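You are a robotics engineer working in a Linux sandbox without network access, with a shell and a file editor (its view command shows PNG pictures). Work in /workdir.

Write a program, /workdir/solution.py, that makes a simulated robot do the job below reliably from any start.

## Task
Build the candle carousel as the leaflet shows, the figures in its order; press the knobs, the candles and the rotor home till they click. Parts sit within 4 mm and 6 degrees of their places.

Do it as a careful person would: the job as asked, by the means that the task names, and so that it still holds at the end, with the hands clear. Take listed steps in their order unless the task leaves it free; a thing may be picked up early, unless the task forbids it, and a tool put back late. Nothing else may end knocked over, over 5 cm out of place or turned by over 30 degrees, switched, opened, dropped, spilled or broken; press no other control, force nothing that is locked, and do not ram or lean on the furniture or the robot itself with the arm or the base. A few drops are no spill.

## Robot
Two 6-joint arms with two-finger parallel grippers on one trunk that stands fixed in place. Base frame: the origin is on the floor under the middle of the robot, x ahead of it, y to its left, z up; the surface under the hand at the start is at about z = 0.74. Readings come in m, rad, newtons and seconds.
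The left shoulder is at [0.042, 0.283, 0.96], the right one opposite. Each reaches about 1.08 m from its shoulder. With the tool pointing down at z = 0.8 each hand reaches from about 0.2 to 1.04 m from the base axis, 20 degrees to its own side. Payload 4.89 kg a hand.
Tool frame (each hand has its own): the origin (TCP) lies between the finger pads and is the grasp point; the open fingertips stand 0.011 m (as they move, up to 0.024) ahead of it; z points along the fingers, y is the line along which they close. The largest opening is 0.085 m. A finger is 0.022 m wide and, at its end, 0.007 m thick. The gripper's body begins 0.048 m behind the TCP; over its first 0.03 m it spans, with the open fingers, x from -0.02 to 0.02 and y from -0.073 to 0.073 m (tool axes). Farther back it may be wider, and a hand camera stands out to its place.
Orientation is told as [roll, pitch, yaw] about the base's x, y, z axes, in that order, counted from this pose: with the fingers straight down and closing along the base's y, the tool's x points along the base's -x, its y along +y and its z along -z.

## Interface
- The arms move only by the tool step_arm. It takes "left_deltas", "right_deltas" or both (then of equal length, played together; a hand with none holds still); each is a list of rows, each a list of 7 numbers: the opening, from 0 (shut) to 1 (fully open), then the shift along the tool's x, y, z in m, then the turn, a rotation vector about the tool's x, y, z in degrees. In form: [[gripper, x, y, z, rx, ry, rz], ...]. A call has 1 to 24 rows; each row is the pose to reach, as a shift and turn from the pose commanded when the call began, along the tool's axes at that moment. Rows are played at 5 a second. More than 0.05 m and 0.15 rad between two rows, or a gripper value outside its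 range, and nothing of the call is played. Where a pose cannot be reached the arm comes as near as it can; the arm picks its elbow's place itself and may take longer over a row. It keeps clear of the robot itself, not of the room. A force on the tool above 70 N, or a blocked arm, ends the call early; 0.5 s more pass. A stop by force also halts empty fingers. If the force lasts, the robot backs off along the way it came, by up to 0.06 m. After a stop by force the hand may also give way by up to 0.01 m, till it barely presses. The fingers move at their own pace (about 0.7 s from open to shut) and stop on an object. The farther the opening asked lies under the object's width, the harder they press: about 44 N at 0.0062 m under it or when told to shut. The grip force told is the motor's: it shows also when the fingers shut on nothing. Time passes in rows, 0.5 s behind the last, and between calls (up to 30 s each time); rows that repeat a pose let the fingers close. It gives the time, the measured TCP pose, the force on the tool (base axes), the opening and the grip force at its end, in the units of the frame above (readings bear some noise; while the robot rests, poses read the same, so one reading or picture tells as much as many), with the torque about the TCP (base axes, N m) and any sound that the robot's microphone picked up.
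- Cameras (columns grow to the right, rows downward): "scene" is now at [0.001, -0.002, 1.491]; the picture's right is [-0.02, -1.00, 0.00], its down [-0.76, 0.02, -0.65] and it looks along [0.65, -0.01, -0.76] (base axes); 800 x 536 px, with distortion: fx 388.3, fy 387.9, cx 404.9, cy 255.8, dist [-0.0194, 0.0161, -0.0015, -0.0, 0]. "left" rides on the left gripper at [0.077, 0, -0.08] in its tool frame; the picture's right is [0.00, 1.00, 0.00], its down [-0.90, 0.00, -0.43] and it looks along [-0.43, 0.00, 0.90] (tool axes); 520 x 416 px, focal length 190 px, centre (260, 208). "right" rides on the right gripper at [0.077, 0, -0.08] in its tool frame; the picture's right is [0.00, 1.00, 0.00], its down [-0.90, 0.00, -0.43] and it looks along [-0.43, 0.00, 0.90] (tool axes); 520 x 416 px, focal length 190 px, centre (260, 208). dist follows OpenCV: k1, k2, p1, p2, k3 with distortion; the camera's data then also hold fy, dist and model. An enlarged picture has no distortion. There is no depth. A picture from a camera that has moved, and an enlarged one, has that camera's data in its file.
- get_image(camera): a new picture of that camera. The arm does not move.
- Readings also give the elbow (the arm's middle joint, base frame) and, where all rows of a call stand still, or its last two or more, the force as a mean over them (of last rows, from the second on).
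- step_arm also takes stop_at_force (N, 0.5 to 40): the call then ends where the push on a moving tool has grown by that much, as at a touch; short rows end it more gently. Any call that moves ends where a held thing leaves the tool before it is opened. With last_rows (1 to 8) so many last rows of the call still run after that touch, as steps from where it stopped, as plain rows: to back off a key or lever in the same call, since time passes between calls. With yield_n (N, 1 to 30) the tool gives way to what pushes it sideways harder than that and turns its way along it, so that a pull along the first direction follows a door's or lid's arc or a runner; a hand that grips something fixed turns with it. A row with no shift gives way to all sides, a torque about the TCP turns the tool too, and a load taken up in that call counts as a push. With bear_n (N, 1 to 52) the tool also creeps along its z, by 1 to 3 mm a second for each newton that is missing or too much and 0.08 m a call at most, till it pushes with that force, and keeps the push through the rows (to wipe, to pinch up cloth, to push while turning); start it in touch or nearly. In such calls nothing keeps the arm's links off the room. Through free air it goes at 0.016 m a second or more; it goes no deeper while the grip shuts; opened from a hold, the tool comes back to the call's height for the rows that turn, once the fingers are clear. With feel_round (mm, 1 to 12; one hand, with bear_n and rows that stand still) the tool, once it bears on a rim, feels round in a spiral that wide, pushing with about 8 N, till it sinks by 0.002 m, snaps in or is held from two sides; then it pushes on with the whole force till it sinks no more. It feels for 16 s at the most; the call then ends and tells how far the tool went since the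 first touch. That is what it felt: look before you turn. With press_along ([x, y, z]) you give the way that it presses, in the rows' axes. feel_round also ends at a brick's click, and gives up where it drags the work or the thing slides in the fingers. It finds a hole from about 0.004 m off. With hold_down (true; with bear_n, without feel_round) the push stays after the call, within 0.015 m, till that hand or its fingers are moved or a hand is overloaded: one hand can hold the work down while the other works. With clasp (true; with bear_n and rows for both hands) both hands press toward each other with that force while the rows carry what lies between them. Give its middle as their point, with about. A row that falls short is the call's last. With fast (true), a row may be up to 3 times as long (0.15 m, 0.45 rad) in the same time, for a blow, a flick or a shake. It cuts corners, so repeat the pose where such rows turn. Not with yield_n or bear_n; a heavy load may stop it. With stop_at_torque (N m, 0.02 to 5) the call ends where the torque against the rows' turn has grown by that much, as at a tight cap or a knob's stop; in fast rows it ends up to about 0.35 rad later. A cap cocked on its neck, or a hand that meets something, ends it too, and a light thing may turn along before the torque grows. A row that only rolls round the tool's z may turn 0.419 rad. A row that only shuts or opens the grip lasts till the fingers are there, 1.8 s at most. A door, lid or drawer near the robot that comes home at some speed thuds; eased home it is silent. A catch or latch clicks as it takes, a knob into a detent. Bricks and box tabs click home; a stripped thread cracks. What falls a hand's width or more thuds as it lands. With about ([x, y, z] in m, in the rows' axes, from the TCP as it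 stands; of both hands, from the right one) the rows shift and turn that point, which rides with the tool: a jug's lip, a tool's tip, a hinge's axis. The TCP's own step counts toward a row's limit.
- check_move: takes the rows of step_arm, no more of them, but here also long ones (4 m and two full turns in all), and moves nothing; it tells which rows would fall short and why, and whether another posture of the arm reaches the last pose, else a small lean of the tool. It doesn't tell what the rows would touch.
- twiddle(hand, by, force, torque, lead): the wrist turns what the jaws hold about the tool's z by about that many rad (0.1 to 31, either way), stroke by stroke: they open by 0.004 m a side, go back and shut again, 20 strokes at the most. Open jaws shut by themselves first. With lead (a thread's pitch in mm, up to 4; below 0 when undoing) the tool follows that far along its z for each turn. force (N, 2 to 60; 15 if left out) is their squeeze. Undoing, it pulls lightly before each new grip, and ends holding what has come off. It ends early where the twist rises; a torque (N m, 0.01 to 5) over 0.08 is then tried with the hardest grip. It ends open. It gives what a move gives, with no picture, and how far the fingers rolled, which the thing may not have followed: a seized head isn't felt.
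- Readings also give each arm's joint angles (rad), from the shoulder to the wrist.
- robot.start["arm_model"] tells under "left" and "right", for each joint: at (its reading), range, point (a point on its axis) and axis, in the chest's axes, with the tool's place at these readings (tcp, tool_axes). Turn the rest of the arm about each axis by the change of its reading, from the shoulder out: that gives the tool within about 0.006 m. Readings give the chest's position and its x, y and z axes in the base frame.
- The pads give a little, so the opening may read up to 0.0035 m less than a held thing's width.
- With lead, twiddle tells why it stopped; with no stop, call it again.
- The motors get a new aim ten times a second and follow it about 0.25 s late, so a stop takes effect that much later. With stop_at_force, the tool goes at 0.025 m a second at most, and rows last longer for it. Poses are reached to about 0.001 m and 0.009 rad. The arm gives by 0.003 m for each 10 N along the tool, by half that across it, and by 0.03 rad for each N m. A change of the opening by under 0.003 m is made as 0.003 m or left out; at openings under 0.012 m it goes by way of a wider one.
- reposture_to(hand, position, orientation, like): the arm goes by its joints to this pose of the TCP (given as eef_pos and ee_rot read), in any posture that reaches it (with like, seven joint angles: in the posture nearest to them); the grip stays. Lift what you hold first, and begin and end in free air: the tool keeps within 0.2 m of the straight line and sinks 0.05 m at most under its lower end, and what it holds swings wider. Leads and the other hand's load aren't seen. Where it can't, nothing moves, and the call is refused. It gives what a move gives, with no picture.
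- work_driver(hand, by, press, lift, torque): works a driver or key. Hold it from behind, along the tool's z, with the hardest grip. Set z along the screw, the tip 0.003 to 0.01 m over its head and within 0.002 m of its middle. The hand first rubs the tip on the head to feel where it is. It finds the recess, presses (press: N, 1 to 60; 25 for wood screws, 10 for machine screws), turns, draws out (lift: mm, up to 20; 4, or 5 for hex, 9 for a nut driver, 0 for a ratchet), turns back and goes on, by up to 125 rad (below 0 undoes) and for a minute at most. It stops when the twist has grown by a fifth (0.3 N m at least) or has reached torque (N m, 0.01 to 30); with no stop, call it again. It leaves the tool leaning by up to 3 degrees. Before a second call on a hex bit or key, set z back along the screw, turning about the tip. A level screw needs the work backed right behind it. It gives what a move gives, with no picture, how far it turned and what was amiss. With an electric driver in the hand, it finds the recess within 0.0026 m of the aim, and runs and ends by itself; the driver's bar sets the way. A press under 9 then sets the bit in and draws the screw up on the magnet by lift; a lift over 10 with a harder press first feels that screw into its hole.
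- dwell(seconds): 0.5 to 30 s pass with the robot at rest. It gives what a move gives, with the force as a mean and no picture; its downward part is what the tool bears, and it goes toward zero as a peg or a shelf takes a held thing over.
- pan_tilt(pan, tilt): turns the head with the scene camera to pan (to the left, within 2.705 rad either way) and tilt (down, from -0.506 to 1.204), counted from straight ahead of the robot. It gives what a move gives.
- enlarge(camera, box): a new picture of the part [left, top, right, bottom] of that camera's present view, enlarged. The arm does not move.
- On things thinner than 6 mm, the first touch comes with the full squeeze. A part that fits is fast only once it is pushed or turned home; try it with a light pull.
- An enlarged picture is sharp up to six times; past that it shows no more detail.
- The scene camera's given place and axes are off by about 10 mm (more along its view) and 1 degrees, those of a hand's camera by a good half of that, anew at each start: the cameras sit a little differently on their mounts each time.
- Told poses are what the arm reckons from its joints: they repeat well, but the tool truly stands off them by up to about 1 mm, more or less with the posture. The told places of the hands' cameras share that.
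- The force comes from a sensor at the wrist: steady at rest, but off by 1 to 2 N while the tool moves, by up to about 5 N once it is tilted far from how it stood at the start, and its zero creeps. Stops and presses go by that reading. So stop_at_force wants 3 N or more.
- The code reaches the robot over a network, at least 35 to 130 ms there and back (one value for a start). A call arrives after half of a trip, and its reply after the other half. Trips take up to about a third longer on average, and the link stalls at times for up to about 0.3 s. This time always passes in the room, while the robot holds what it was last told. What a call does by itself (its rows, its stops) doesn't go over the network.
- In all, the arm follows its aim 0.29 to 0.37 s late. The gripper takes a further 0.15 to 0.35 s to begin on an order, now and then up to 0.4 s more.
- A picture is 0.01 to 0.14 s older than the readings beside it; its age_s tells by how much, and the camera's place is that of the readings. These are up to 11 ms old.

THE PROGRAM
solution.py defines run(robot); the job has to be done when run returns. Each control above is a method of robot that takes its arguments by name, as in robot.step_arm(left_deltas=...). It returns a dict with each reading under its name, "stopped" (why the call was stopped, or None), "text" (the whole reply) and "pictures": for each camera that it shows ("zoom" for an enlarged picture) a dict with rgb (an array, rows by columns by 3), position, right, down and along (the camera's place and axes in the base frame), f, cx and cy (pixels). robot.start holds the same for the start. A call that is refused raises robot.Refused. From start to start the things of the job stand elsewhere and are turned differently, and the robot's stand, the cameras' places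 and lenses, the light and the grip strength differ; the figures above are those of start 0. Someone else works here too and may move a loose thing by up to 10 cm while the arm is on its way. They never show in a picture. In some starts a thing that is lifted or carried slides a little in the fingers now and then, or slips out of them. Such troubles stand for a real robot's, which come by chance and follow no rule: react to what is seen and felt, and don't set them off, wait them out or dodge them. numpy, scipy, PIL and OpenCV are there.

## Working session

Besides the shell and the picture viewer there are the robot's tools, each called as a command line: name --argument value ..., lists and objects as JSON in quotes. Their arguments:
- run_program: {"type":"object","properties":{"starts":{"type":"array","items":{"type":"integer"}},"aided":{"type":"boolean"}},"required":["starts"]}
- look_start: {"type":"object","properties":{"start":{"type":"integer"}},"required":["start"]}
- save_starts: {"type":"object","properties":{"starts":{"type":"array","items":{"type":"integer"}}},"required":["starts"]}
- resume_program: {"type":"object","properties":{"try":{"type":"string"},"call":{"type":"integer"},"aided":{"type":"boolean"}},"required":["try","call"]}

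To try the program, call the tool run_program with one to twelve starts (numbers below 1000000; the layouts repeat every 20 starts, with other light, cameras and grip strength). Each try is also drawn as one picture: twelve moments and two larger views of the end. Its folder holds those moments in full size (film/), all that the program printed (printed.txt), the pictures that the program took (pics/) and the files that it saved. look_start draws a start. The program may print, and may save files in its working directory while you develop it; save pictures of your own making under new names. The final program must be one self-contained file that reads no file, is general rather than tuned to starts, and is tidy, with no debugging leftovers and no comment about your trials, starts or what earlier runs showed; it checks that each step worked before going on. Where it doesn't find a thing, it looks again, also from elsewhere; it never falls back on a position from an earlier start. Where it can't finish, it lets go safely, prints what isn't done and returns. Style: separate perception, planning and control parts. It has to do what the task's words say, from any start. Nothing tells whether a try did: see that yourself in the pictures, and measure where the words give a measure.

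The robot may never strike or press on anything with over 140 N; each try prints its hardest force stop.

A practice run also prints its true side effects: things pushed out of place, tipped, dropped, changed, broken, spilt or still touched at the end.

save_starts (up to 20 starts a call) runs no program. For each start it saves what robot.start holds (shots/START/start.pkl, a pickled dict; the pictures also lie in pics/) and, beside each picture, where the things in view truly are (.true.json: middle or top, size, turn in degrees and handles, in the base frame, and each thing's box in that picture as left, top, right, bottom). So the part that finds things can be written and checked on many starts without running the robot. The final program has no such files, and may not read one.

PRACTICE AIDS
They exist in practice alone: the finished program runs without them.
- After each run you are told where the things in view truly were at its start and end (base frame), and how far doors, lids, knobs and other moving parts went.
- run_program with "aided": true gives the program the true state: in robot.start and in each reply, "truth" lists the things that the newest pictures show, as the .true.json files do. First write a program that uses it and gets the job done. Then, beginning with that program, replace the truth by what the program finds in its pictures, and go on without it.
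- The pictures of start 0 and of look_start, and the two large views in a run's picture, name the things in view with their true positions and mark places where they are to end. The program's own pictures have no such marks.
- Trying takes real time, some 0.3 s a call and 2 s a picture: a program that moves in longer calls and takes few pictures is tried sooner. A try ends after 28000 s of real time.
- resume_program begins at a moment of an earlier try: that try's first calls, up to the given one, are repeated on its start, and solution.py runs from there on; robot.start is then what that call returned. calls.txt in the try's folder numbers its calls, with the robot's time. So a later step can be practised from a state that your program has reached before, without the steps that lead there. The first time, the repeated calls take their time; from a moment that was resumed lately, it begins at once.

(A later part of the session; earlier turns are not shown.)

```bash
cd /workdir && cat src/scene.py
```

```text
from fallen import *
# ======================================================================================
# Perception, part 4: keeping track of the build, the loose parts and what a hand holds.
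# ======================================================================================

SEEN, MISSING = 0.5, 0.35
ROLLING_REACH, KIT_REACH = 0.25, 0.55
KNOB_ON_SHOULDER = 111 * DEG


def drift(kind, first, second):
    """How far a thing's ends (and, unless it is round, a point aside) lie apart in two poses."""
    ends = np.array([0 * UP, kind.height * UP] + [(0.02 if kind.wheel else kind.radius, 0, 0)] * bool(kind.symmetry))
    return np.linalg.norm(transform(first, ends) - transform(second, ends), axis=1).max()


def is_in_view(thing, views, others):
    return sum(len(view.outline(thing.kind, thing.pose, others)[0]) for view in views) >= 25


def measure_resting(part, views, others, floor):
    """Measures a loose part from close by; a tall one may lean, and one that has fallen may be propped up."""
    pose, kind = part.pose, part.kind
    place = upright(np.r_[part.middle[:2], floor], heading(pose[:3, 2]))
    rests = [lying_pose(kind)] + [leaning_pose(KNOB, KNOB_ON_SHOULDER)] * (kind is KNOB)
    if lies(pose) and min(drift(kind, place @ rest, pose) for rest in rests) < 6 * MM:
        yaws = np.arange(8 if kind is KNOB else 1) * np.pi / 4
        starts = [place @ upright((0, 0, 0), yaw) @ rest for rest in rests for yaw in yaws]
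        leans = [unit(np.cross(pose[:3, 2], UP)) * 0.4 * MM / kind.height]
    elif lean_of(pose) > 3 * DEG:
        starts, leans = [pose], np.eye(3)[:2] * 2 * DEG
    else:
        starts, leans = [pose], np.eye(3)[:2] * (0.5 if kind in (SPINDLE, POST, CANDLE) else 0.05) * DEG
    sightings = []
    for reach in (6 * MM, 14 * MM):
        if all(seen.quality < 0.7 for seen in sightings):
            sightings += [sharpen(Thing(kind, start), views, reach, others, turn_known=False) for start in starts]
    part = max(sightings, key=lambda seen: seen.quality)
    return fit(part, views, np.vstack([table_freedom(part, MM), turns(part.pose, part.middle, *leans)]), others=others)


def measure_seated(part, views, others, proud, sway):
    """Measures a built part, which may be turned and, if `proud`, not be down; a tall one's top may be `sway` off."""
    kind, pose, foot = part.kind, part.pose, part.pose[:3, 3]
    x, y, z = pose[:3, :3].T
    if kind in (SPINDLE, POST):
        swing = 2 * MM / kind.height
        sweeps = [(row, round(sway / (2 * MM))) for row in turns(pose, foot, x * swing, y * swing)]
        pose = best_aligned(kind, pose_grid(pose, *sweeps), views, 2 * MM, others, pull=3)[1]
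    elif kind is TURNTABLE and not proud:
        sweeps = zip(np.vstack([shifts(x * MM, y * MM), turns(pose, foot, x * 1.3 * DEG, y * 1.3 * DEG)]), (1, 1, 6, 6))
        pose = best_aligned(kind, pose_grid(pose, *sweeps), views, MM, others, pull=3)[1]
    else:
        sweeps = zip(shifts(x * MM, y * MM, z * MM), (2, 2, 8 * proud))
        pose = best_aligned(kind, pose_grid(shifted(pose, z * 5 * MM * proud), *sweeps), views, MM, others, pull=3)[1]
    lean = {TURNTABLE: 2.0, BEARING: 0.1}.get(kind, 1.0) * DEG
    freedom = np.vstack([shifts(x * 0.5 * MM, y * 0.5 * MM, z * (0.5 if proud else 0.05) * MM),
                         turns(pose, pose[:3, 3], x * lean, y * lean, z * (3 if kind.symmetry else 0.01) * DEG)])
    return fit(Thing(kind, pose), views, freedom, slack=2.5 * MM, others=others)


def measure_tipped(turntable, place, views, others):
    """Measures the turntable, which tips and turns at the lightest touch, most exactly at the peg at this place."""
    pose = turntable.pose
    pivot, outward = transform(pose, -UP * 12 * MM), unit(pose[:3, :3] @ (place * (1, 1, 0)))
    onward = np.cross(pose[:3, 2], outward)
    ways = np.vstack([turns(pose, pivot, onward * 0.7 * DEG, outward * 0.8 * DEG), shifts(outward * MM, onward * MM)])
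    start = best_aligned(TURNTABLE, pose_grid(pose, *zip(ways, (10, 4, 2, 1))), views, 0.7 * MM, others, pull=10)[1]
    freedom = np.vstack([ways * [[5], [4], [1], [1]], shifts(UP * 0.3 * MM), turns(pose, pivot, pose[:3, 2] * 2 * DEG)])
    seen = fit(turntable, views, freedom, start, MM, others)
    peg = seen.pose @ upright(place)
    start = best_aligned(PEG, pose_grid(peg, (shifts(onward * 0.5 * MM)[0], 10)), views, 0.5 * MM, others, pull=10)[1]
    found = fit(Thing(PEG, peg), views, shifts(onward * 3 * MM, outward * 0.3 * MM, UP * 0.2 * MM), start, MM, others)
    if found.quality > SEEN:
        yaw = (found.pose - peg)[:3, 3] @ onward / np.hypot(*place[:2])
        seen.pose = seen.pose @ upright((0, 0, 0), yaw)
        seen.pose[:3, 3] += found.pose[:3, 3] - transform(seen.pose, place)
    return seen


def keeled_bearing(seat, views):
    """The pose of a bearing that is tipped up in its ring, toward where the views show spindle and turntable."""
    pivot = make_pose(transform(seat, BEARING.middle) + UP * 3 * MM)
    swings = np.vstack([circle(lean, 0, 6 * lean) for lean in range(12, 42)]) * DEG
    poses = np.array([pivot @ make_pose(axes=turn(swing)) @ make_pose(-BEARING.middle) for swing in swings])
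    total, count = colour_sums("white", poses[:, None, :3, 3] + poses[:, None, :3, 2] * np.c_[0.07:0.18:0.01], views)
    disc = make_pose(np.add(SPINDLE_STEP.place, TURNTABLE_STEP.place) * MM)
    return poses[np.argmax(np.mean(total / (count + 1), axis=1) + colour_scores(TURNTABLE, poses @ disc, views))]


def settled_in_hand(part, grasp_point):
    """A part's pose in the tool's frame once the pads have turned it flush and centred it."""
    closing = part.pose[1, :3]
    flush = unit(closing * ((0, 0, 1) if abs(closing[2]) > 0.7 else (part.kind is not CROSSBAR, 1, 0)))
    axes = part.pose[:3, :3] @ turn(np.cross(flush, closing))
    return make_pose(transform(part.pose, grasp_point) * (1, 0, 1) - axes @ grasp_point, axes)


def measure_gripped(load, view):
    """Measures a part (given in the tool's frame) that the pads have shut on, but not yet lifted."""
    part = Thing(load.kind, view.tool @ load.pose)
    x, y, z, pivot = view.tool[:3].T
    spin = 4 * DEG if part.kind.wheel else 0.2 * DEG
    freedom = np.vstack([shifts(np.cross(y, UP) * 0.5 * MM, y * 0.3 * MM, z * 0.3 * MM, UP * 0.2 * MM),
                         turns(part.pose, pivot, y * 0.2 * DEG, np.cross(y, UP) * 0.2 * DEG),
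                         turns(part.pose, part.middle, UP * spin)])
    seen = fit(part, [view], freedom, slack=2 * MM)
    return Thing(load.kind, inverse(view.tool) @ seen.pose, seen.quality)


def measure_held(load, view):
    """Measures a carried part (given in the tool's frame), which may have slid, swung and spun between the pads."""
    part, (x, y, z, pivot) = Thing(load.kind, view.tool @ load.pose), view.tool[:3].T
    pivot = pivot + 12 * MM * z

    def refined(start, play):
        freedom = np.vstack([shifts(x * play, y * 0.1 * MM, z * play),
                             turns(start, pivot, x * 0.2 * DEG, y * play / 0.03, z * 0.2 * DEG),
                             turns(start, part.middle, start[:3, 2] * part.kind.wheel * play / 0.02)])
        return fit(part, [view], freedom, start)

    swing = np.clip(1.2 * MM / np.linalg.norm(part.cloud - pivot, axis=1).max(), 0.5 * DEG, 3 * DEG)
    ways, start = np.vstack([shifts(x * MM, z * MM), turns(part.pose, pivot, y * swing)]), part.pose
    if part.kind.wheel:
        sweeps = zip([*2 * ways, np.r_[0, 0, 0, start[:3, 2] * 1.5 * DEG]], (1, 5, 3, 15))
        start = best_aligned(part.kind, pose_grid(start, *sweeps), [view], 2 * MM, pull=5)[1]
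    start = best_aligned(part.kind, pose_grid(start, *zip(ways, (8, 12, 8))), [view], 1.2 * MM, pull=5)[1]
    still, slid = refined(part.pose, 0.25 * MM), refined(start, 2 * MM)
    seen = slid if slid.quality > still.quality + 0.15 else still
    if load.kind is CROSSBAR:
        seen = fit(seen, [view], turns(seen.pose, pivot, y * 2 * DEG))
    return Thing(load.kind, inverse(view.tool) @ seen.pose, seen.quality)


class Scene:
    """What is known of the table: the base, the parts built onto it (by step), the loose parts and the rest.

    checked: the built steps whose parts have been seen to be home; lost: parts where they were last known to be;
    headroom: how tall those may stand, till they have been looked for; refuted: where close views showed no part;
    bystanders: where there was clutter while no part was missing.
    """

    def __init__(self, base):
        self.base, self.floor = base, base.pose[2, 3]
        self.built, self.pressed, self.checked, self.loose = {}, {}, set(), []
        self.lost, self.refuted, self.headroom, self.reach = [], [], 0.0, ROLLING_REACH
        self.rack, self.stands = None, []
        self.clutter = self.places = np.zeros((0, 3))
        self.bystanders = cKDTree(self.clutter[:, :2])

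    @property
    def open_steps(self):
        return [step for step in LEAFLET if step not in self.built or step.clicks and step not in self.pressed]

    @property
    def front(self):
        """The way from the base toward the robot."""
        return unit(self.base.middle * (-1, -1, 0))

    @property
    def figures(self):
        return [step for step in FIGURE_STEPS if step in self.built]

    @property
    def is_keeled_over(self):
        return TURNTABLE_STEP in self.built and lean_of(self.built[SPINDLE_STEP].pose) > 10 * DEG

    @property
    def racked(self):
        return [part for part in self.loose if self.rack and not lies(part.pose)
                and RACK.hull.distance(transform(inverse(self.rack.pose), part.pose[:3, 3])) < 0]

    @property
    def things(self):
        return [self.base, *self.built.values(), *self.loose, *self.stands, *([self.rack] if self.rack else [])]

    @property
    def build_cloud(self):
        return np.vstack([thing.cloud for thing in (self.base, *self.built.values())])

    @property
    def wanted(self):
        """The kinds of the parts that are still to be built in, but whose place is not known."""
        known = Counter(part.kind for part in self.loose)
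        return list((Counter(step.kind for step in LEAFLET if step not in self.built) - known).elements())

    def near(self, point, reach, *besides):
        return [thing for thing in self.things if thing not in besides
                and np.linalg.norm((thing.middle - point)[:2]) < reach + thing.kind.radius]

    def obstacles(self, *besides, sway=True):
        """Points on everything; a free spindle counts with all the room that it may sway in, or else as upright."""
        things = [thing for thing in self.things if thing not in besides]
        if SPINDLE_STEP in self.built and CROSSBAR_STEP not in self.built and not self.is_keeled_over:
            things = [thing for thing in things if sway or thing is not self.built[SPINDLE_STEP]]
            things.append(Thing(SWAY if sway else SPINDLE, self.seat(SPINDLE_STEP)))
        if self.figures == FIGURE_STEPS:
            things.append(Thing(ROUND, self.built[TURNTABLE_STEP].pose))
        return cKDTree(np.vstack([self.clutter, *(thing.cloud for thing in things)]))

    # ---- the build

    def seat(self, step):
        """Where a step's part belongs, given how its host stands; the first figure's peg is to face the front."""
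        host = self.built[step.host] if step.host else self.base
        seat = host.pose @ upright(np.array(step.place) * MM)
        if step is TURNTABLE_STEP:
            return seat @ upright((0, 0, 0), heading(self.front @ seat[:3, :3]) - heading(FIGURE_STEPS[0].place))
        return make_pose(seat[:3, 3], self.base.pose[:3, :3]) if step is SPINDLE_STEP else seat

    def move(self, host, pose):
        """Moves the base (host None) or a built part, with all that it carries."""
        thing = self.built[host] if host else self.base
        change = pose @ inverse(thing.pose)
        thing.pose = pose
        for step, part in self.built.items():
            if step.host is host:
                self.move(step, change @ part.pose)

    def undo(self, host):
        """Strikes a step from the built ones and gives its part; the parts that rest on it count as lost."""
        for step in [step for step in self.built if step.host is host]:
            self.lose(self.undo(step))
        self.pressed.pop(host, None)
        self.checked.discard(host)
        return self.built.pop(host)

    def measure_base(self, views):
        """Measures the base anew; tells whether it was found, or None if the views do not show its place."""
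        views = [view for view in views if view.shows(view.project(self.base.cloud)).mean() > 0.5]
        others = self.near(self.base.middle, 0.15, self.base)
        if not is_in_view(self.base, views, others):
            return None
        seen = sharpen(self.base, views, 4 * MM, others)
        if seen.quality > SEEN:
            self.move(None, seen.pose)
        return bool(seen.quality > SEEN)

    def measure_built(self, step, views, proud=False):
        """Measures a built part anew; tells whether it was found, or None if the views leave that open."""
        part, sway = self.built[step], (28 if step is SPINDLE_STEP else 8 if proud else 2) * MM
        others = self.near(self.base.middle, 0.15, part)
        if step in POST_STEPS or step is SPINDLE_STEP and CROSSBAR_STEP in self.built:
            part, sway = Thing(part.kind, self.seat(step)), 2 * MM
        elif step is not SPINDLE_STEP:
            self.sink(step)
        if not is_in_view(part, views, others):
            return None
        if part.kind.wheel:
            self.move(step, self.turned(step, views, others))
        seen = measure_seated(part, views, others, proud, sway)
        if seen.quality > SEEN:
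            self.move(step, seen.pose)
            return True
        glimpsed = seen.quality > MISSING and (step in self.checked or likeness(seen, views) > 0.05)
        return None if glimpsed or self.is_captive(step) else False

    def measure_peg(self, step, views):
        """Measures the turntable for a figure's step; gives how high that peg is tipped, or None if it is not seen."""
        turntable, place = self.built[TURNTABLE_STEP], np.array(step.place) * MM
        seen = measure_tipped(turntable, place, views, self.near(turntable.middle, 0.15, turntable))
        if seen.quality < MISSING:
            return None
        self.move(TURNTABLE_STEP, seen.pose)
        return seen.pose[2, :2] @ place[:2]

    def turned(self, step, views, others):
        """The turntable's or the rotor's pose after it may have turned by itself; figures tell by how much."""
        part = self.built[step]
        figures = [figure for figure in self.built if figure.host is step]
        if not figures:
            return nearest_turn(Thing(part.kind, aligned(part.kind, part.pose, views, 3 * MM, others, False)), part.pose)
        poses = np.array([part.pose @ upright((0, 0, 0), yaw) for yaw in np.arange(0, 360, 2) * DEG])
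        scores = sum(colour_scores(figure.kind, poses @ upright(np.array(figure.place) * MM), views) for figure in figures)
        return poses[ndimage.gaussian_filter1d(scores, 3, mode="wrap").argmax()]

    def is_home(self, step):
        """Whether a built part is down on its seat and stands straight on it; a figure may have ridden on a little."""
        error, play = inverse(self.seat(step)) @ self.built[step].pose, 2 if step in FIGURE_STEPS else 1
        return np.hypot(*error[:2, 3]) < 3 * MM * play and error[2, 3] < 2.5 * MM * play and lean_of(error) < 7 * DEG

    def is_captive(self, step):
        """Whether a part is known to be home, and cannot leave its seat unless the spindle or the crossbar does."""
        if step in (SPINDLE_STEP, TURNTABLE_STEP):
            return CROSSBAR_STEP in self.checked
        return step in self.checked and SPINDLE_STEP in self.built and (step is BEARING_STEP or step in FIGURE_STEPS)

    def off_axis(self, step):
        """How far a built part's middle stands from the base's axis."""
        return np.hypot(*transform(inverse(self.base.pose), self.built[step].middle)[:2])

    def find_base(self, views):
        """Finds the base anew after it has been moved; tells whether it did."""
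        base = find_part(BASE, views, self.floor, self.stands)
        if base:
            self.move(None, nearest_turn(base, self.base.pose))
        return bool(base)

    def stand_spindle(self, bearing_pose):
        """Takes the bearing to have this pose, with the spindle straight in it."""
        self.move(BEARING_STEP, bearing_pose)
        self.move(SPINDLE_STEP, bearing_pose @ make_pose(np.array(SPINDLE_STEP.place) * MM))

    def find_keeled(self, views):
        """Looks whether the spindle has keeled over with its bearing, till the turntable's rim met the base."""
        if TURNTABLE_STEP not in self.built or CROSSBAR_STEP in self.built:
            return False
        before = {step: part.pose for step, part in self.built.items()}
        self.stand_spindle(keeled_bearing(self.seat(BEARING_STEP), views))
        if self.measure_built(SPINDLE_STEP, views) and self.measure_built(TURNTABLE_STEP, views):
            return True
        for step, pose in before.items():
            self.built[step].pose = pose
        return False

    def find_seated(self, step, lost, views):
        """Looks whether a lost part is on this step's seat after all; if so, it counts as built."""
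        seat = self.seat(step)
        spin = heading((inverse(seat) @ lost.pose)[:3, 0]) * step.kind.wheel
        part = self.built[step] = Thing(step.kind, seat @ upright((0, 0, 0), spin))
        if self.measure_built(step, views, proud=True) and self.is_home(step) and likeness(part, views) > 0.15:
            self.settle(step)
            self.lost.remove(lost)
        else:
            del self.built[step]

    def review_build(self, views):
        """Measures the built parts anew; those that are not home count as loose, or as lost if they are not seen."""
        for step in LEAFLET:
            if step not in self.built:
                if step.kind in self.wanted and self.last_seen(step.kind) and step.host in (None, *self.built):
                    self.find_seated(step, self.last_seen(step.kind)[0], views)
            elif step in (SPINDLE_STEP, TURNTABLE_STEP) or not self.is_captive(step):
                found = self.measure_built(step, views, proud=step not in self.checked)
                if not found and step is SPINDLE_STEP and self.find_keeled(views):
                    found = True
                if found and (step in self.checked or self.is_home(step)):
                    self.settle(step)
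                elif found is False:
                    self.lose(self.undo(step))
                elif found and not self.pressed.get(step):
                    self.loose.append(self.undo(step))

    def sink(self, step):
        """Takes a part to be exactly as high as its seat."""
        seat, pose = self.seat(step), self.built[step].pose
        self.move(step, shifted(pose, -seat[:3, 2] * (inverse(seat) @ pose)[2, 3]))

    def settle(self, step):
        """Notes that a part has been seen to be home."""
        self.sink(step)
        self.checked.add(step)

    # ---- the table

    @staticmethod
    def mask(views, things, bare=()):
        for view in views:
            view.mask(things, bare)

    def mask_alike(self, views, kind):
        alike = [thing for thing in self.things if thing.kind.colour == kind.colour]
        self.mask(views, alike, [part for part in self.built.values() if part.kind is TURNTABLE])

    def correct(self, part, pose):
        """Takes a loose part to have this pose; if it stands in the rack, the rack and its other parts are off as much."""
        shift = (pose - part.pose)[:3, 3] * (1, 1, 0)
        for thing in (self.rack, *self.racked) if part in self.racked else ():
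            thing.pose = shifted(thing.pose, shift)
        part.pose = pose

    def lose(self, part):
        self.lost.append(part)
        self.headroom = max(self.headroom, RACK.height + part.kind.length)

    def take_stock(self, views):
        """Brings everything on the table up to date, from views that cover it; gives the lost parts that it found."""
        self.mask(views, [])
        grid, on_table = table_top(views, self.floor)
        self.stands = find_stands(views, grid, on_table, self.stands)
        self.mask(views, [self.base, *self.built.values(), *self.stands])
        self.find_rack(views)
        there = [part for part in self.loose
                 if not self.refutals(part.middle) and (part in self.racked or self.is_still_there(part, views))]
        self.lost, self.loose = self.lost + [part for part in self.loose if part not in there], list(there)
        for kind in sorted(self.wanted, key=lambda kind: -kind.length):
            self.loose += filter(None, [self.search(kind, views)])
        self.mask(views, self.things)
        self.places = grid[::4, ::4][ndimage.binary_erosion(on_table, iterations=24)[::4, ::4]]
        clutter = find_clutter(views, grid, on_table)
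        known = cKDTree(np.vstack([thing.cloud[:, :2] for thing in (self.base, *self.built.values(), *self.loose)]))
        self.clutter, self.headroom = clutter[known.query(clutter[:, :2])[0] > 10 * MM], 0.0
        if not (self.lost or self.wanted):
            self.bystanders = cKDTree(self.clutter[:, :2])
        return [part for part in self.loose if part not in there and self.last_seen(part.kind)]

    def last_seen(self, kind):
        return [part for part in self.lost if part.kind is kind]

    def refutals(self, points):
        return sum(np.linalg.norm(points - place, axis=-1) < 15 * MM for place in self.refuted)

    def fall_places(self, kind):
        """Where parts of a kind were lost, but for those that were just not found where they seemed to rest."""
        return [part.middle[:2] for part in self.last_seen(kind) if not self.refutals(part.middle)]

    def odds(self, kind, points):
        """How likely it is that what looks like a part is one: less so far from the base, or from where it fell."""
        beyond = np.maximum(np.linalg.norm(points - self.base.middle, axis=-1) - KIT_REACH, 0)
        rolled = [np.linalg.norm(points[..., :2] - place, axis=-1) for place in self.fall_places(kind)]
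        doubts = self.refutals(points) + (self.bystanders.query(points[..., :2])[0] < 7 * MM)
        return np.exp(-beyond / 0.15 - np.min(rolled or 0, axis=0) / 0.7) * 0.6 ** doubts

    def search(self, kind, views):
        """Looks for a part all over the table, or, if one of its kind has fallen, around there."""
        lost, places, area = self.last_seen(kind), self.fall_places(kind), WORK_AREA
        if places:
            area = np.clip([np.min(places, axis=0) - self.reach, np.max(places, axis=0) + self.reach], *WORK_AREA)
        self.mask(views, self.things)
        odds = functools.partial(self.odds, kind)
        resting = find_part(kind, views, self.floor, self.stands, area, odds)
        if resting and not lost:
            return resting
        self.mask_alike(views, kind)
        hints = [part.pose for part in lost if all(drift(kind, part.pose, thing.pose) > 10 * MM for thing in self.things)]
        found = filter(None, (resting, find_fallen(kind, views, self.floor, self.things, area, odds, hints)))
        return max(found, key=lambda part: merit(part, views) * odds(part.middle), default=None)

    def confirm(self, part, views):
        """Measures a part that has fallen or may have rolled, in close views; it is lost if they do not show it."""
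        if not views:
            return
        self.loose.remove(part)
        self.mask_alike(views, part.kind)
        area = part.middle[:2] + np.c_[-1, 1].T * (part.kind.length / 2 + 0.02)
        seen = (best_way_round(part, views, self.floor, self.things)
                or find_fallen(part.kind, views, self.floor, self.things, area))
        if seen:
            self.loose.insert(0, seen)
            self.refuted = [place for place in self.refuted if np.linalg.norm(place - seen.middle) > 20 * MM]
        else:
            self.lost += [] if self.last_seen(part.kind) else [part]
            self.refuted.append(part.middle)

    def close_search(self):
        """Forgets where the parts were lost that have been found; the others will be looked for farther off."""
        self.lost = [part for part in self.lost if part.kind in self.wanted]
        self.reach = self.reach + 0.25 if self.lost else ROLLING_REACH

    def is_still_there(self, thing, views):
        return sharpen(thing, views, 3 * MM, self.near(thing.middle, 0.2, thing)).quality > 0.6

    def find_rack(self, views):
        if self.rack and self.is_still_there(self.rack, views):
            return
        rack = find_part(RACK, views, self.floor, self.stands)
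        if rack and self.rack:
            for part in self.racked:
                part.pose = rack.pose @ inverse(self.rack.pose) @ part.pose
        elif rack:
            self.loose += [Thing(kind, rack.pose @ upright(np.r_[place, RACK_FLOOR] * MM))
                           for kind in (SPINDLE, POST, CANDLE) for place in RACK_PLACES[kind.name]]
        self.rack = rack or self.rack
```

```bash
cd /workdir && cat src/skills.py | head -260
```

```text
from arm import *
# ======================================================================================
# Control, part 2: getting about and looking.
# ======================================================================================

SURVEY_HEIGHT, BUILD_HEIGHT = 1.15, 0.23
SURVEY_STOPS = ((0.47, 0.36, -20, 0), (0.76, 0.36, 5, 10), (0.80, 0.08, 30, 12), (0.62, 0.15, 75, 0), (0.50, 0.05, 15, 0))
SURVEY_BOXES = ([20, 0, 307, 230], [213, 0, 500, 230])
PARKING_PLACE = np.array([0.38, 0.62, 1.2])

# Ways to look at a spot: the hand's yaw and tilt (degrees), and where the spot is from the camera (m, tool axes).
CALIBRATION_LOOKS = ((-60, 20, (-0.03, 0, 0.2)), (0, 0, (-0.025, 0, 0.17)), (0, 35, (-0.035, 0, 0.24)),
                     (60, 10, (-0.025, 0, 0.17)), (120, 20, (-0.03, 0, 0.2)))
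INSPECTION_LOOKS = ((-70, 25, (-0.04, 0, 0.26)), (-10, 40, (-0.04, 0, 0.26)), (50, 35, (-0.04, 0, 0.26)),
                    (110, 25, (-0.04, 0, 0.26)), (0, -20, (0.04, 0, 0.26)))
CLOSE_LOOKS = ((-90, 20, (-0.04, 0, 0.18)), (0, 20, (-0.04, 0, 0.18)), (90, 20, (-0.04, 0, 0.18)),
               (0, -35, (0.02, 0, 0.18)))
ALL_ROUND_LOOKS = ((0, 30, (-0.04, 0, 0.28)), (0, 0, (-0.04, 0.17, 0.25)), (0, -15, (0.05, 0, 0.27)),
                   (0, 0, (-0.04, -0.17, 0.25)))


class Lookout:
    """Moves the arms through the room, one at a time, and keeps the scene up to date."""

    def __init__(self, robot):
        self.arms = [Arm(robot, "right"), Arm(robot, "left")]
        self.scene, self.ready, self.surveys, self.just_inspected = None, False, 0, False

    @property
    def sidestep(self):
        """A shift that differs from one survey to the next, so that each looks from elsewhere."""
        return np.array([0.62, 0.41, 0]) * self.surveys % 1 * (-0.05, 0.05, 0)

    def room(self, arm):
        opening = arm.width if arm.load else arm.opening
        return Room(self.scene.obstacles(), self.scene.floor, arm.kinematics, opening, arm.load, self.scene.headroom)

    def travel(self, arm, goal):
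        for other in self.arms:
            if other is not arm:
                self.park(other)
        route = self.room(arm).route(arm.aim, goal)
        if route is None:
            raise Trouble("there is no clear route")
        arm.parked = False
        arm.move(*route)

    def park(self, arm):
        if not arm.parked:
            place = make_pose(PARKING_PLACE * (1, arm.kinematics.side, 1), tool_axes(0))
            route = self.room(arm).route(arm.aim, place) if self.scene else None
            arm.move(*(route or [at_height(arm.aim, max(SURVEY_HEIGHT, arm.aim[2, 3]))] * 3 + [place]))
            arm.parked = True

    def draw_back(self, arm):
        """Takes the hand, with its load, slowly up and out of the work; from the rim of its reach, inward as well."""
        tops = self.room(arm).tops(arm.aim)
        if not tops:
            arm.feel(at_height(arm.aim, max(SURVEY_HEIGHT - 0.05, arm.aim[2, 3])), 5 * MM, 15)
            middle = make_pose((0.55, 0.25 * arm.kinematics.side, SURVEY_HEIGHT), tool_axes(hand_angles(arm.aim)[0]))
            arm.feel(between(arm.aim, middle, 0.4), 5 * MM, 15)
            return
        top = next((top for top in tops if top[2, 3] > self.scene.floor + BUILD_HEIGHT), tops[-1])
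        if top[2, 3] > arm.aim[2, 3]:
            arm.feel(top, 5 * MM, 15)

    def survey(self):
        """Views that cover the table, from high above it."""
        views, shift = [], self.sidestep
        self.surveys += 1
        for arm, other in (self.arms[::-1], self.arms):
            self.park(other)
            if self.scene:
                self.park(arm)
            arm.opening, arm.parked, side = FULL_OPENING, False, arm.kinematics.side
            arm.move(at_height(arm.aim, max(SURVEY_HEIGHT, arm.aim[2, 3])))
            for x, y, yaw, tilt in SURVEY_STOPS:
                arm.move(make_pose(((x, y, SURVEY_HEIGHT) + shift) * (1, side, 1), tool_axes(side * yaw * DEG, tilt * DEG)))
                views += [arm.view(box) for box in SURVEY_BOXES]
        return views

    def look_around(self, arm, points, looks):
        """Views of some points from several sides, each from as near as there is room."""
        views, middle = [], (points.min(axis=0) + points.max(axis=0)) / 2
        if not arm.load:
            arm.set_fingers(FULL_OPENING)
        room = self.room(arm)
        for yaw, tilt, sight in looks:
            axes = tool_axes(-arm.kinematics.side * yaw * DEG, tilt * DEG)
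            for scale in np.arange(1, 2, 0.15):
                tool = make_pose(middle - axes @ (arm.camera.mount[:3, 3] + scale * np.array(sight)), axes)
                if room.is_roomy(tool) and room.route(arm.aim, tool):
                    self.travel(arm, tool)
                    views.append(arm.look_at(points, 5 * MM))
                    break
        return views

    def look_about(self, arm, place, radius):
        """Wide views of the table around a place."""
        middle = np.r_[place[:2], self.scene.floor] + self.sidestep
        return self.look_around(arm, middle + circle(radius, 0), ALL_ROUND_LOOKS)

    def look_over(self, arm, tool, rise, *sights):
        """Goes to the lookout over a tool pose; gives it, and views of each (points, room) from both its sides."""
        lookouts = self.room(arm).lookouts(tool, rise)
        if lookouts is None:
            raise Trouble("there is no room to look")
        top, (first, second) = lookouts
        self.travel(arm, first)
        views = [arm.look_at(*sight) for sight in sights]
        arm.move(second)
        return top, views + [arm.look_at(*sight) for sight in sights]

    def get_ready(self):
        """Finds the base, then the true mounts of both cameras, and with their help the parts."""
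        views = self.survey()
        base = find_base([arm.camera for arm in self.arms], views)
        if base is None:
            raise Trouble("the base was not found")
        self.scene = Scene(base)
        self.scene.take_stock(views)
        for arm in self.arms:
            base = recalibrate(self.look_around(arm, base.cloud, CALIBRATION_LOOKS), base)
            if base.quality < 0.7:
                raise Trouble("the close views of the base do not agree")
        self.scene = Scene(base)
        self.scene.take_stock(views)
        self.ready = True

    def measure_build(self, steps, views):
        """Measures the base and the parts of these steps; they must be found, unless an inspection has just done so."""
        if self.scene.measure_base(views) is False and not self.just_inspected:
            raise Trouble("the base is not where it was")
        for step in steps:
            if self.scene.measure_built(step, views) is False and not self.just_inspected:
                raise Trouble(f"the {step.kind.name} is not where it was put")
        self.just_inspected = False

    def find_tip(self, arm):
        """Measures how the spindle leans; this has to be done ahead, for the rotor in the hand will hide it."""
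        self.measure_build([SPINDLE_STEP], self.look_around(arm, self.scene.build_cloud, INSPECTION_LOOKS))


# ======================================================================================
# Control, part 3: taking parts and putting them in.
# ======================================================================================

TOUCH_FORCE, SEAT_FORCE, GRIP_PRESS_FORCE, TOP_PRESS_FORCE = 4, 6, 30, 50
LIGHT_PUSH, GUIDING_PUSH = 1.4, 6
HOVER, GRIP_DOUBT = 2.5 * MM, 3.5 * MM
HOPS, MISSES_PER_GRIP = 16, 3

# How far outside its peg a figure is aimed, try by try: a peg that is pushed down swings outward, into the hole.
OUTWARD_AIMS = np.array([0.9, 0.9, 1.8, 0.2, 2.6, 1.3]) * MM


def supports_of(step):
    """The steps whose parts show where this step's part has to go."""
    if step.kind is CROSSBAR:
        return [SPINDLE_STEP, *POST_STEPS]
    return [SPINDLE_STEP, TURNTABLE_STEP] if step.host is TURNTABLE_STEP else [step.host] * bool(step.host)


def tool_for(arm, pose, goal, height=0.0):
    """The tool's pose with its load this high over a pose, and turned about its axis to be most like `goal`."""
    spin = heading((inverse(pose) @ goal)[:3, 0])
    if arm.load.kind is CROSSBAR:
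        spin -= wrap(spin, np.pi)
    return pose @ upright(UP * height, spin) @ inverse(arm.load.pose)


class Builder(Lookout):
    def build(self, step):
        """Does one step of the leaflet, or what is left of it, and checks the result."""
        if step not in self.scene.built:
            transfer = self.fetch(step)
            self.put_in(transfer.arm, step, transfer.goal)
            self.check(transfer.arm, step)
        if step.clicks and step not in self.scene.pressed:
            self.check(self.press_from_above(step), step)

    # ---- taking and setting down

    def fetch(self, step):
        """Gets a part for this step into a hand, held so that it can be put in; gives the way to its seat."""
        stagings = 0
        for _ in range(6):
            arm = next((arm for arm in self.arms if arm.load), None)
            if arm:
                promising = arm.load.kind is step.kind and arm.misses < MISSES_PER_GRIP
                transfer = promising and TransferPlanner([arm], self.scene, arm.carried).to_seat(step)
                if transfer:
                    return transfer
                self.put_away(arm)
            parts = [part for part in self.scene.loose if part.kind is step.kind]
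            if not parts:
                raise Trouble(f"no {step.kind.name} was found", next(iter(self.scene.last_seen(step.kind)), None))
            transfer = least_awkward(self.plan(part, step, stagings) for part in parts)
            if transfer is None:
                raise Trouble(f"there is no way to get at the {step.kind.name}", parts[0])
            if step is ROTOR_STEP and transfer.to_seat:
                self.find_tip(transfer.arm)
            if self.take(transfer) and not transfer.to_seat:
                self.set_down(transfer.arm, transfer.goal)
                stagings += 1
        raise Trouble(f"the {step.kind.name} could not be taken")

    def plan(self, part, step, stagings):
        """A transfer of a part straight to its seat, or first to an open place if it is awkward to get at; or None."""
        planner = TransferPlanner(self.arms, self.scene, part)
        direct, may_stage = planner.to_seat(step), stagings < 1 + (lies(part.pose) and not stays_lying(part))
        if direct and (direct.cost < AWKWARD or not may_stage):
            return direct
        return min(filter(None, (direct, planner.to_open_place(step))), key=lambda each: each.cost, default=None)

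    def take(self, transfer):
        """Looks at a part from close by and takes it; tells False if it lies too far off for this transfer."""
        scene, part, arm, grasp = self.scene, transfer.part, transfer.arm, transfer.grasp
        arm.opening, arm.target = grasp.opening, part.pose @ grasp.pick
        top, views = self.look_over(arm, arm.target, LOOK_RISE, (part.cloud, 12 * MM))
        others = scene.near(part.middle, 0.2, part)
        seen = measure_resting(part, views, others, scene.floor)
        if seen.quality < SEEN:
            self.draw_back(arm)
            views = self.look_around(arm, part.cloud, CLOSE_LOOKS)
            seen, arm.opening = measure_resting(part, views, others, scene.floor), grasp.opening
            self.travel(arm, top)
        if seen.quality < SEEN:
            scene.refuted.append(part.middle)
            raise Trouble(f"the {part.kind.name} is not where it was", part)
        expected = part.pose
        scene.correct(part, nearest_turn(seen, expected))
        if drift(part.kind, expected, part.pose) > 4 * MM or strays(arm.target, part.pose @ grasp.pick):
            return False
        self.reach_for(arm, part, part.pose @ grasp.pick, top)
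        last_view = arm.look_at(part.cloud, 5 * MM)
        if fit(part, [last_view], table_freedom(part, MM), others=others).quality < 0.6 * seen.quality:
            raise Trouble(f"the {part.kind.name} has been moved", part)
        part.pose = fit(part, [*views, last_view], table_freedom(part, MM), others=others).pose
        self.grip(arm, part, grasp)
        way = UP if is_on_side(part) or is_on_edge(part) else part.pose[:3, 2]
        arm.feel(shifted(arm.aim, way * (0.04 if part.kind.wheel else 0.025)), 5 * MM, 12)
        return True

    def reach_for(self, arm, part, pick, top):
        """Brings the open fingers down around a part; if it lies, they may touch what it lies on."""
        arm.move(at_height(pick, top[2, 3]))
        if not arm.feel(pick, 5 * MM, TOUCH_FORCE):
            if not lies(part.pose) or (arm.pose - pick)[2, 3] > 4 * MM:
                raise Trouble("the fingers met something", part)
            arm.play([at_height(pick, arm.pose[2, 3] + 1 * MM)])

    def grip(self, arm, part, grasp):
        arm.set_fingers(0)
        if abs(arm.width - grasp.width) > GRIP_DOUBT:
            arm.set_fingers(grasp.opening)
            raise Trouble(f"the fingers missed the {part.kind.name}", part)
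        self.scene.loose.remove(part)
        arm.load_width, arm.target, arm.misses = arm.width, None, 0
        pads = transform(inverse(part.pose) @ arm.pose, UP * 15 * MM)
```

```bash
cd /workdir && cat src/skills.py | tail -n +261; cat src/job.py
```

```text
        held = Thing(part.kind, inverse(arm.pose) @ part.pose)
        arm.load = Thing(part.kind, settled_in_hand(held, UP * np.clip(pads[2], 0, part.kind.height)))
        arm.load = measure_gripped(arm.load, arm.look_at(arm.carried.cloud, 5 * MM, through_load=True))
        arm.taken_from = arm.carried.pose

    def check_load(self, arm):
        """Looks whether the part has slid in the fingers, and allows for it; tells by how much.

        If it has slid out of sight, it will be set down and taken anew.
        """
        before, seen = arm.load, measure_held(arm.load, arm.look_at(arm.carried.cloud, 10 * MM, through_load=True))
        if seen.quality < 0.45:
            arm.misses = MISSES_PER_GRIP
            return np.inf
        arm.load = seen
        return drift(before.kind, before.pose, seen.pose)

    def let_go(self, arm, push=0.0):
        """Eases off, opens a little and draws off; gives the part as it was left."""
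        arm.ease_off(push)
        part, arm.load, arm.target = arm.carried, None, None
        arm.set_fingers(arm.width + RELEASE_PLAY)
        arm.move(shifted(arm.aim, -0.06 * arm.aim[:3, 2] if part.kind is TURNTABLE else UP * 0.03), stride=0.01)
        return part

    def set_down(self, arm, goal):
        planned = goal @ inverse(arm.load.pose)
        self.travel(arm, shifted(planned, UP * LOOK_RISE))
        self.check_load(arm)
        tool = goal @ inverse(arm.load.pose)
        if strays(planned, tool) and self.room(arm).crowding(tool) == np.inf:
            raise Trouble(f"the {arm.load.kind.name} slid in the fingers")
        arm.move(shifted(tool, UP * 0.03))
        arm.feel(shifted(tool, UP * 4 * MM), 5 * MM, TOUCH_FORCE)
        arm.feel(shifted(tool, -UP * 3 * MM), 1 * MM, TOUCH_FORCE)
        part = self.let_go(arm)
        self.scene.loose.insert(0, part)
        if lies(part.pose) and part.kind is not KNOB:
            self.scene.confirm(part, self.look_around(arm, part.cloud, CLOSE_LOOKS))

    def put_away(self, arm):
        """Sets the load down in an open place, or else where it was taken from."""
        transfer = TransferPlanner([arm], self.scene, arm.carried).to_open_place()
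        self.set_down(arm, transfer.goal if transfer else arm.taken_from)

    # ---- putting in

    def put_in(self, arm, step, goal):
        """Brings the held part over its seat, turned like `goal`, lowers it home and lets it go."""
        scene, arm.target = self.scene, goal @ inverse(arm.load.pose)
        gates, _ = gates_of(scene, step)
        top, views = self.look_over(arm, arm.target, rise_for(step), (scene.build_cloud, 5 * MM),
                                    (transform(*gates[0])[None], 25 * MM))
        self.measure_build(supports_of(step), views)
        if np.linalg.norm((scene.seat(step) - goal)[:3, 3]) > 10 * MM:
            raise Trouble(f"the place for the {step.kind.name} has moved")
        near = tool_for(arm, gates_of(scene, step)[0][0][0], goal, 0.015)
        arm.move(at_height(near, top[2, 3]), near, stride=0.02)
        if self.check_load(arm) > 3 * MM:
            raise Trouble(f"the {step.kind.name} slid in the fingers")
        arm.clicked = False
        if step in FIGURE_STEPS:
            self.watch_peg(arm, step, views)
            self.lower_figure(arm, step, goal)
        else:
            self.lower(arm, step, goal)
        if step is SPINDLE_STEP:
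            self.wedge_bearing(arm, inverse(arm.load.pose), about_z(-15 * DEG) @ scene.front)
        scene.built[step] = self.let_go(arm, 3 * MM * step.clicks)
        if step is TURNTABLE_STEP:
            scene.built[step].pose = nearest_turn(scene.built[step], scene.seat(step))
        if step is CROSSBAR_STEP:
            scene.move(SPINDLE_STEP, scene.seat(SPINDLE_STEP))
        if step in FIGURE_STEPS:
            scene.built[step].pose = scene.seat(step)
            self.watch_peg(arm, step)
        if step.clicks and arm.clicked:
            scene.pressed[step] = True

    def lower(self, arm, step, goal):
        """Lowers a part through its gates till it is felt to sit; presses it if it is to click."""
        (gates, seat), aside = gates_of(self.scene, step), np.zeros(3)
        for gate, point in gates:
            aside = self.thread(arm, step, goal, gate, point, aside)
        seat = shifted(seat, aside)
        if arm.feel(tool_for(arm, seat, goal, 2.5 * MM), 3 * MM, SEAT_FORCE):
            arm.feel(tool_for(arm, seat, goal, -4 * MM), 1 * MM, SEAT_FORCE)
        if (inverse(seat) @ arm.carried.pose)[2, 3] > min(0.6 * step.depth, 8) * MM:
            raise Trouble(f"the {step.kind.name} does not go down")
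        if step.clicks:
            self.press(arm, GRIP_PRESS_FORCE, 2 * MM)

    def thread(self, arm, step, goal, gate, point, expected):
        """Feels a point of the part past a tip or a mouth, trying aside if it catches; gives how far aside.

        A crossbar that catches may swing between the pads at a push too light to be felt, so it is watched.
        """
        search = HoleSearch(expected, (1 + 2 * arm.misses) * MM)
        way = -gate[:3, 2] * (HOVER + (5.5 if step.clicks else 3.5) * MM)
        push = LIGHT_PUSH if step.kind in (TURNTABLE, CROSSBAR) else GUIDING_PUSH
        for _ in range(HOPS):
            aside = search.best_spot()
            above = tool_for(arm, shifted(gate, aside), goal, HOVER)
            free = arm.feel(above, 3 * MM, TOUCH_FORCE)
            if free:
                arm.steady(above, transform(arm.load.pose, point))
            start, free = arm.aim, free and arm.sink(way, push)
            search.rule_out(transform(arm.carried.pose, point) - transform(gate, point))
            if not (step.kind is CROSSBAR and self.check_load(arm) > 2 * MM) and free:
                return aside + np.cross(unit(way), np.cross((arm.aim - start)[:3, 3], unit(way)))
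            arm.play([at_height(arm.aim, above[2, 3] + 0.5 * MM)])
        raise Trouble(f"the {step.kind.name} does not go in")

    def wedge_bearing(self, arm, hold, side):
        """hold: the tool's pose in the frame of the spindle that it holds."""
        poses = [pose @ hold for pose in wedging(self.scene, arm.pose @ inverse(hold), side)]
        arm.play(rows_along([arm.aim, *poses], 2 * MM))

    def lower_figure(self, arm, step, goal):
        """Lowers a figure onto its peg. The turntable gives way to a push too light to be felt, so it is watched."""
        for outward in OUTWARD_AIMS:
            for height in (5 * MM, HOVER):
                seat = self.scene.seat(step)
                seat = shifted(seat, outward * unit(seat[:3, 3] - transform(self.scene.built[step.host].pose, 6 * MM * UP)))
                above = tool_for(arm, seat, goal, PEG.height + height)
                arm.move(above, stride=5 * MM)
                tipped = self.watch_peg(arm, step)
            arm.steady(above, arm.load.pose[:3, 3])
            rest, free, gap = min(tipped, 0.7 * MM), True, np.inf
            while free and gap > 1.6 * MM:
                free = arm.sink(-seat[:3, 2] * 1.25 * MM, LIGHT_PUSH)
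                sunk = rest - self.watch_peg(arm, step)
                gap = (inverse(self.scene.seat(step)) @ arm.carried.pose)[2, 3]
                free &= sunk < (1.5 if gap > PEG.height - 1.2 * MM else 3) * MM
            if gap < 6 * MM:
                return self.ease_down(arm, step, min(gap, 1.6 * MM))
            arm.move(at_height(arm.aim, above[2, 3] + 3 * MM), stride=2 * MM)
            self.watch_peg(arm, step)
        raise Trouble(f"the {step.kind.name} does not go on its peg")

    def ease_down(self, arm, step, gap):
        """Sets a figure flush and lets the turntable take its weight gently: if it swung over, it might keel over."""
        scene, figure = self.scene, arm.carried.pose
        swing, axis = tipping(scene, [*scene.figures, step]), scene.built[TURNTABLE_STEP].pose[:3, 2]
        flush = nudged(figure, np.r_[-axis * (gap - 0.6 * MM), np.cross(figure[:3, 2], axis)])
        arm.move(swing @ flush @ inverse(figure) @ arm.aim, stride=1 * MM)
        scene.move(SPINDLE_STEP, swing @ scene.built[SPINDLE_STEP].pose)
        self.watch_peg(arm, step)

    def watch_peg(self, arm, step, earlier_views=()):
        tipped = self.scene.measure_peg(step, [*earlier_views, arm.look_at(self.scene.built[step.host].cloud, 5 * MM)])
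        if tipped is None:
            raise Trouble("the turntable is not where it was")
        return tipped

    def press(self, arm, force, travel):
        """Pushes straight down, a little harder each time, till it clicks or that force or travel is reached."""
        lowest = arm.pose[2, 3] - travel
        for _ in range(20):
            if arm.clicked or arm.force[2] > force or arm.pose[2, 3] < lowest:
                return
            arm.play(rows_along([arm.aim, shifted(arm.aim, -UP * 1.5 * MM)], 1.01 * MM))

    def press_from_above(self, step):
        """Presses a part home with the shut fingertips; gives the arm that did it."""
        found = TransferPlanner(self.arms, self.scene, self.scene.built[step]).onto_top()
        if found is None:
            raise Trouble(f"there is no room to press the {step.kind.name}")
        arm, tool = found
        arm.opening, arm.clicked = 0.0, False
        self.travel(arm, shifted(tool, UP * 0.02))
        arm.feel(shifted(tool, -UP * 4 * MM), 2 * MM, TOUCH_FORCE)
        self.press(arm, TOP_PRESS_FORCE, 10 * MM)
        self.scene.pressed[step] = arm.clicked
        arm.move(shifted(tool, UP * 0.015), stride=0.01)
        return arm

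    def check(self, arm, step):
        """Looks whether the part of this step is home."""
        scene = self.scene
        _, views = self.look_over(arm, arm.aim, 0.025, (scene.build_cloud, 5 * MM), (scene.built[step].cloud, 10 * MM))
        self.measure_build([each for each in supports_of(step) if each is not BEARING_STEP], views)
        found = scene.measure_built(step, views, proud=True)
        if not (found and scene.is_home(step) or found is not False and scene.pressed.get(step)):
            raise Trouble(f"the {step.kind.name} is not home")
        scene.settle(step)

    # ---- setting built parts right

    def take_hold(self, step, transfer):
        """Shuts the fingers on a built part; tells whether they have it."""
        if transfer is None:
            raise Trouble(f"there is no way to get at the {step.kind.name}")
        arm, grasp, part = transfer.arm, transfer.grasp, transfer.part
        arm.opening, arm.target = grasp.opening, part.pose @ grasp.pick
        top, views = self.look_over(arm, arm.target, LOOK_RISE, (part.cloud, 12 * MM))
        self.measure_build([step], views)
        self.reach_for(arm, part, part.pose @ grasp.pick, top)
        arm.set_fingers(0)
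        return abs(arm.width - grasp.width) < GRIP_DOUBT

    def leave_hold(self, transfer):
        """Opens the fingers and lifts the hand off a built part; gives its arm."""
        arm = transfer.arm
        arm.target = None
        arm.set_fingers(transfer.grasp.opening)
        arm.move(shifted(arm.aim, UP * LOOK_RISE), stride=0.01)
        return arm

    def right_spindle(self):
        """Swings a keeled-over spindle up again, with all that it carries; gives the arm that did it."""
        scene, spindle = self.scene, self.scene.built[SPINDLE_STEP]
        transfer = TransferPlanner(self.arms, scene, spindle).up_again()
        if self.take_hold(SPINDLE_STEP, transfer):
            arm, hold = transfer.arm, transfer.grasp.hold
            start, end = (pose @ make_pose(UP * 2 * MM) for pose in (spindle.pose, transfer.goal))
            if arm.play([between(start, end, share) @ hold for share in np.linspace(0, 1, ROWS_PER_CALL)]):
                arm.feel(shifted(arm.aim, -UP * 5 * MM), 1 * MM, TOUCH_FORCE)
                self.wedge_bearing(arm, hold, unit(spindle.pose[:3, 2] * (1, 1, 0)))
                scene.move(BEARING_STEP, scene.seat(BEARING_STEP))
                scene.move(SPINDLE_STEP, transfer.goal)
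                scene.checked -= set(FIGURE_STEPS)
        return self.leave_hold(transfer)

    def right_rotor(self):
        """Brings a rotor that stands too far aside nearer to the base's axis; gives the arm that did it."""
        transfer = TransferPlanner(self.arms, self.scene, self.scene.built[ROTOR_STEP]).in_place()
        if self.take_hold(ROTOR_STEP, transfer):
            arm, hold = transfer.arm, transfer.grasp.hold
            poses = [pose @ hold for pose in centring(self.scene, arm.pose @ inverse(hold))]
            arm.play(rows_along([arm.aim, *poses], 1 * MM))
        return self.leave_hold(transfer)
from skills import *
# ======================================================================================
# The job: the leaflet step by step, with a fresh look at everything whenever a step fails.
# ======================================================================================

TRIES_PER_STEP, TOLERANCE = 10, 4 * MM

# How far off the base's axis the rotor may stand without being set right, try by try.
ROTOR_PLAYS = np.array([3, 3, 3.4, 3.4, 3.7, 3.7]) * MM


class Job(Builder):
    @property
    def working_arm(self):
        return max(self.arms, key=lambda arm: (bool(arm.load), not arm.parked))

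    @property
    def open_steps(self):
        return self.scene.open_steps if self.ready else LEAFLET

    def inspect(self, arm):
        """Looks at the build from all round and strikes the steps whose parts are not home; gives the views."""
        scene = self.scene
        for _ in range(2):
            views = self.look_around(arm, scene.build_cloud, INSPECTION_LOOKS)
            if scene.measure_base(views):
                scene.review_build(views)
                self.just_inspected = True
                return views
            scene.find_base(self.look_about(arm, scene.base.middle, 0.22))
        raise Trouble("the base was not found")

    def recover(self, trouble):
        """Takes a fresh look at the build and, unless a part is in hand, at the table."""
        arm, scene = self.working_arm, self.scene
        if isinstance(trouble, Slip):
            scene.lose(trouble.part)
            scene.lose(Thing(trouble.part.kind, arm.taken_from))
            arm.set_fingers(arm.load_width + RELEASE_PLAY)
        elif arm.target is not None:
            arm.failed_at.append(arm.target)
        arm.target, arm.misses = None, arm.misses + 1
        self.draw_back(arm)
        views = self.look_about(arm, trouble.part.middle, 0.15) if trouble.part else []
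        views += self.inspect(arm)
        if scene.is_keeled_over:
            if arm.load:
                self.put_away(arm)
            views = self.inspect(self.right_spindle())
            if scene.is_keeled_over:
                raise Trouble("the spindle has keeled over")
        if not arm.load and (scene.wanted or trouble.part):
            for part in scene.take_stock(views + self.survey()):
                scene.confirm(part, self.look_closely(part))
            scene.close_search()

    def look_closely(self, part):
        """Views of a part from all round, by the arm on its side."""
        arm = max(self.arms, key=lambda arm: arm.kinematics.side * part.middle[1])
        return self.look_around(arm, part.cloud, CLOSE_LOOKS)

    def work(self):
        """Builds till an inspection finds all parts home, or till a step has failed too often."""
        failures, trouble = Counter(), None
        while max(failures.values(), default=0) < TRIES_PER_STEP:
            try:
                if not self.ready:
                    self.get_ready()
                elif trouble:
                    self.recover(trouble)
                while self.open_steps:
                    self.build(self.open_steps[0])
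                self.inspect(self.working_arm)
                for play in ROTOR_PLAYS:
                    if not self.open_steps and self.scene.off_axis(ROTOR_STEP) > play:
                        self.inspect(self.right_rotor())
                if not self.open_steps:
                    return
                raise Trouble("not all parts are home")
            except Trouble as newest:
                print(f"Trouble: {newest}.")
                failures[next(iter(self.open_steps), None)] += 1
                trouble = newest

    def finish(self):
        """Sets down what is still in hand, takes both hands clear, and tells what is left to do."""
        for arm in self.arms * 3:
            try:
                if arm.load:
                    self.put_away(arm)
                self.park(arm)
            except Trouble as trouble:
                print(f"Trouble: {trouble}.")
        if self.open_steps:
            print(f"Not done: {', '.join(step.kind.name for step in self.open_steps)}.")
        elif self.scene.off_axis(ROTOR_STEP) > TOLERANCE:
            print("Not done: centring the rotor.")
        else:
            print("The carousel is built.")


def run(robot):
    job = Job(robot)
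    job.work()
    job.finish()
```

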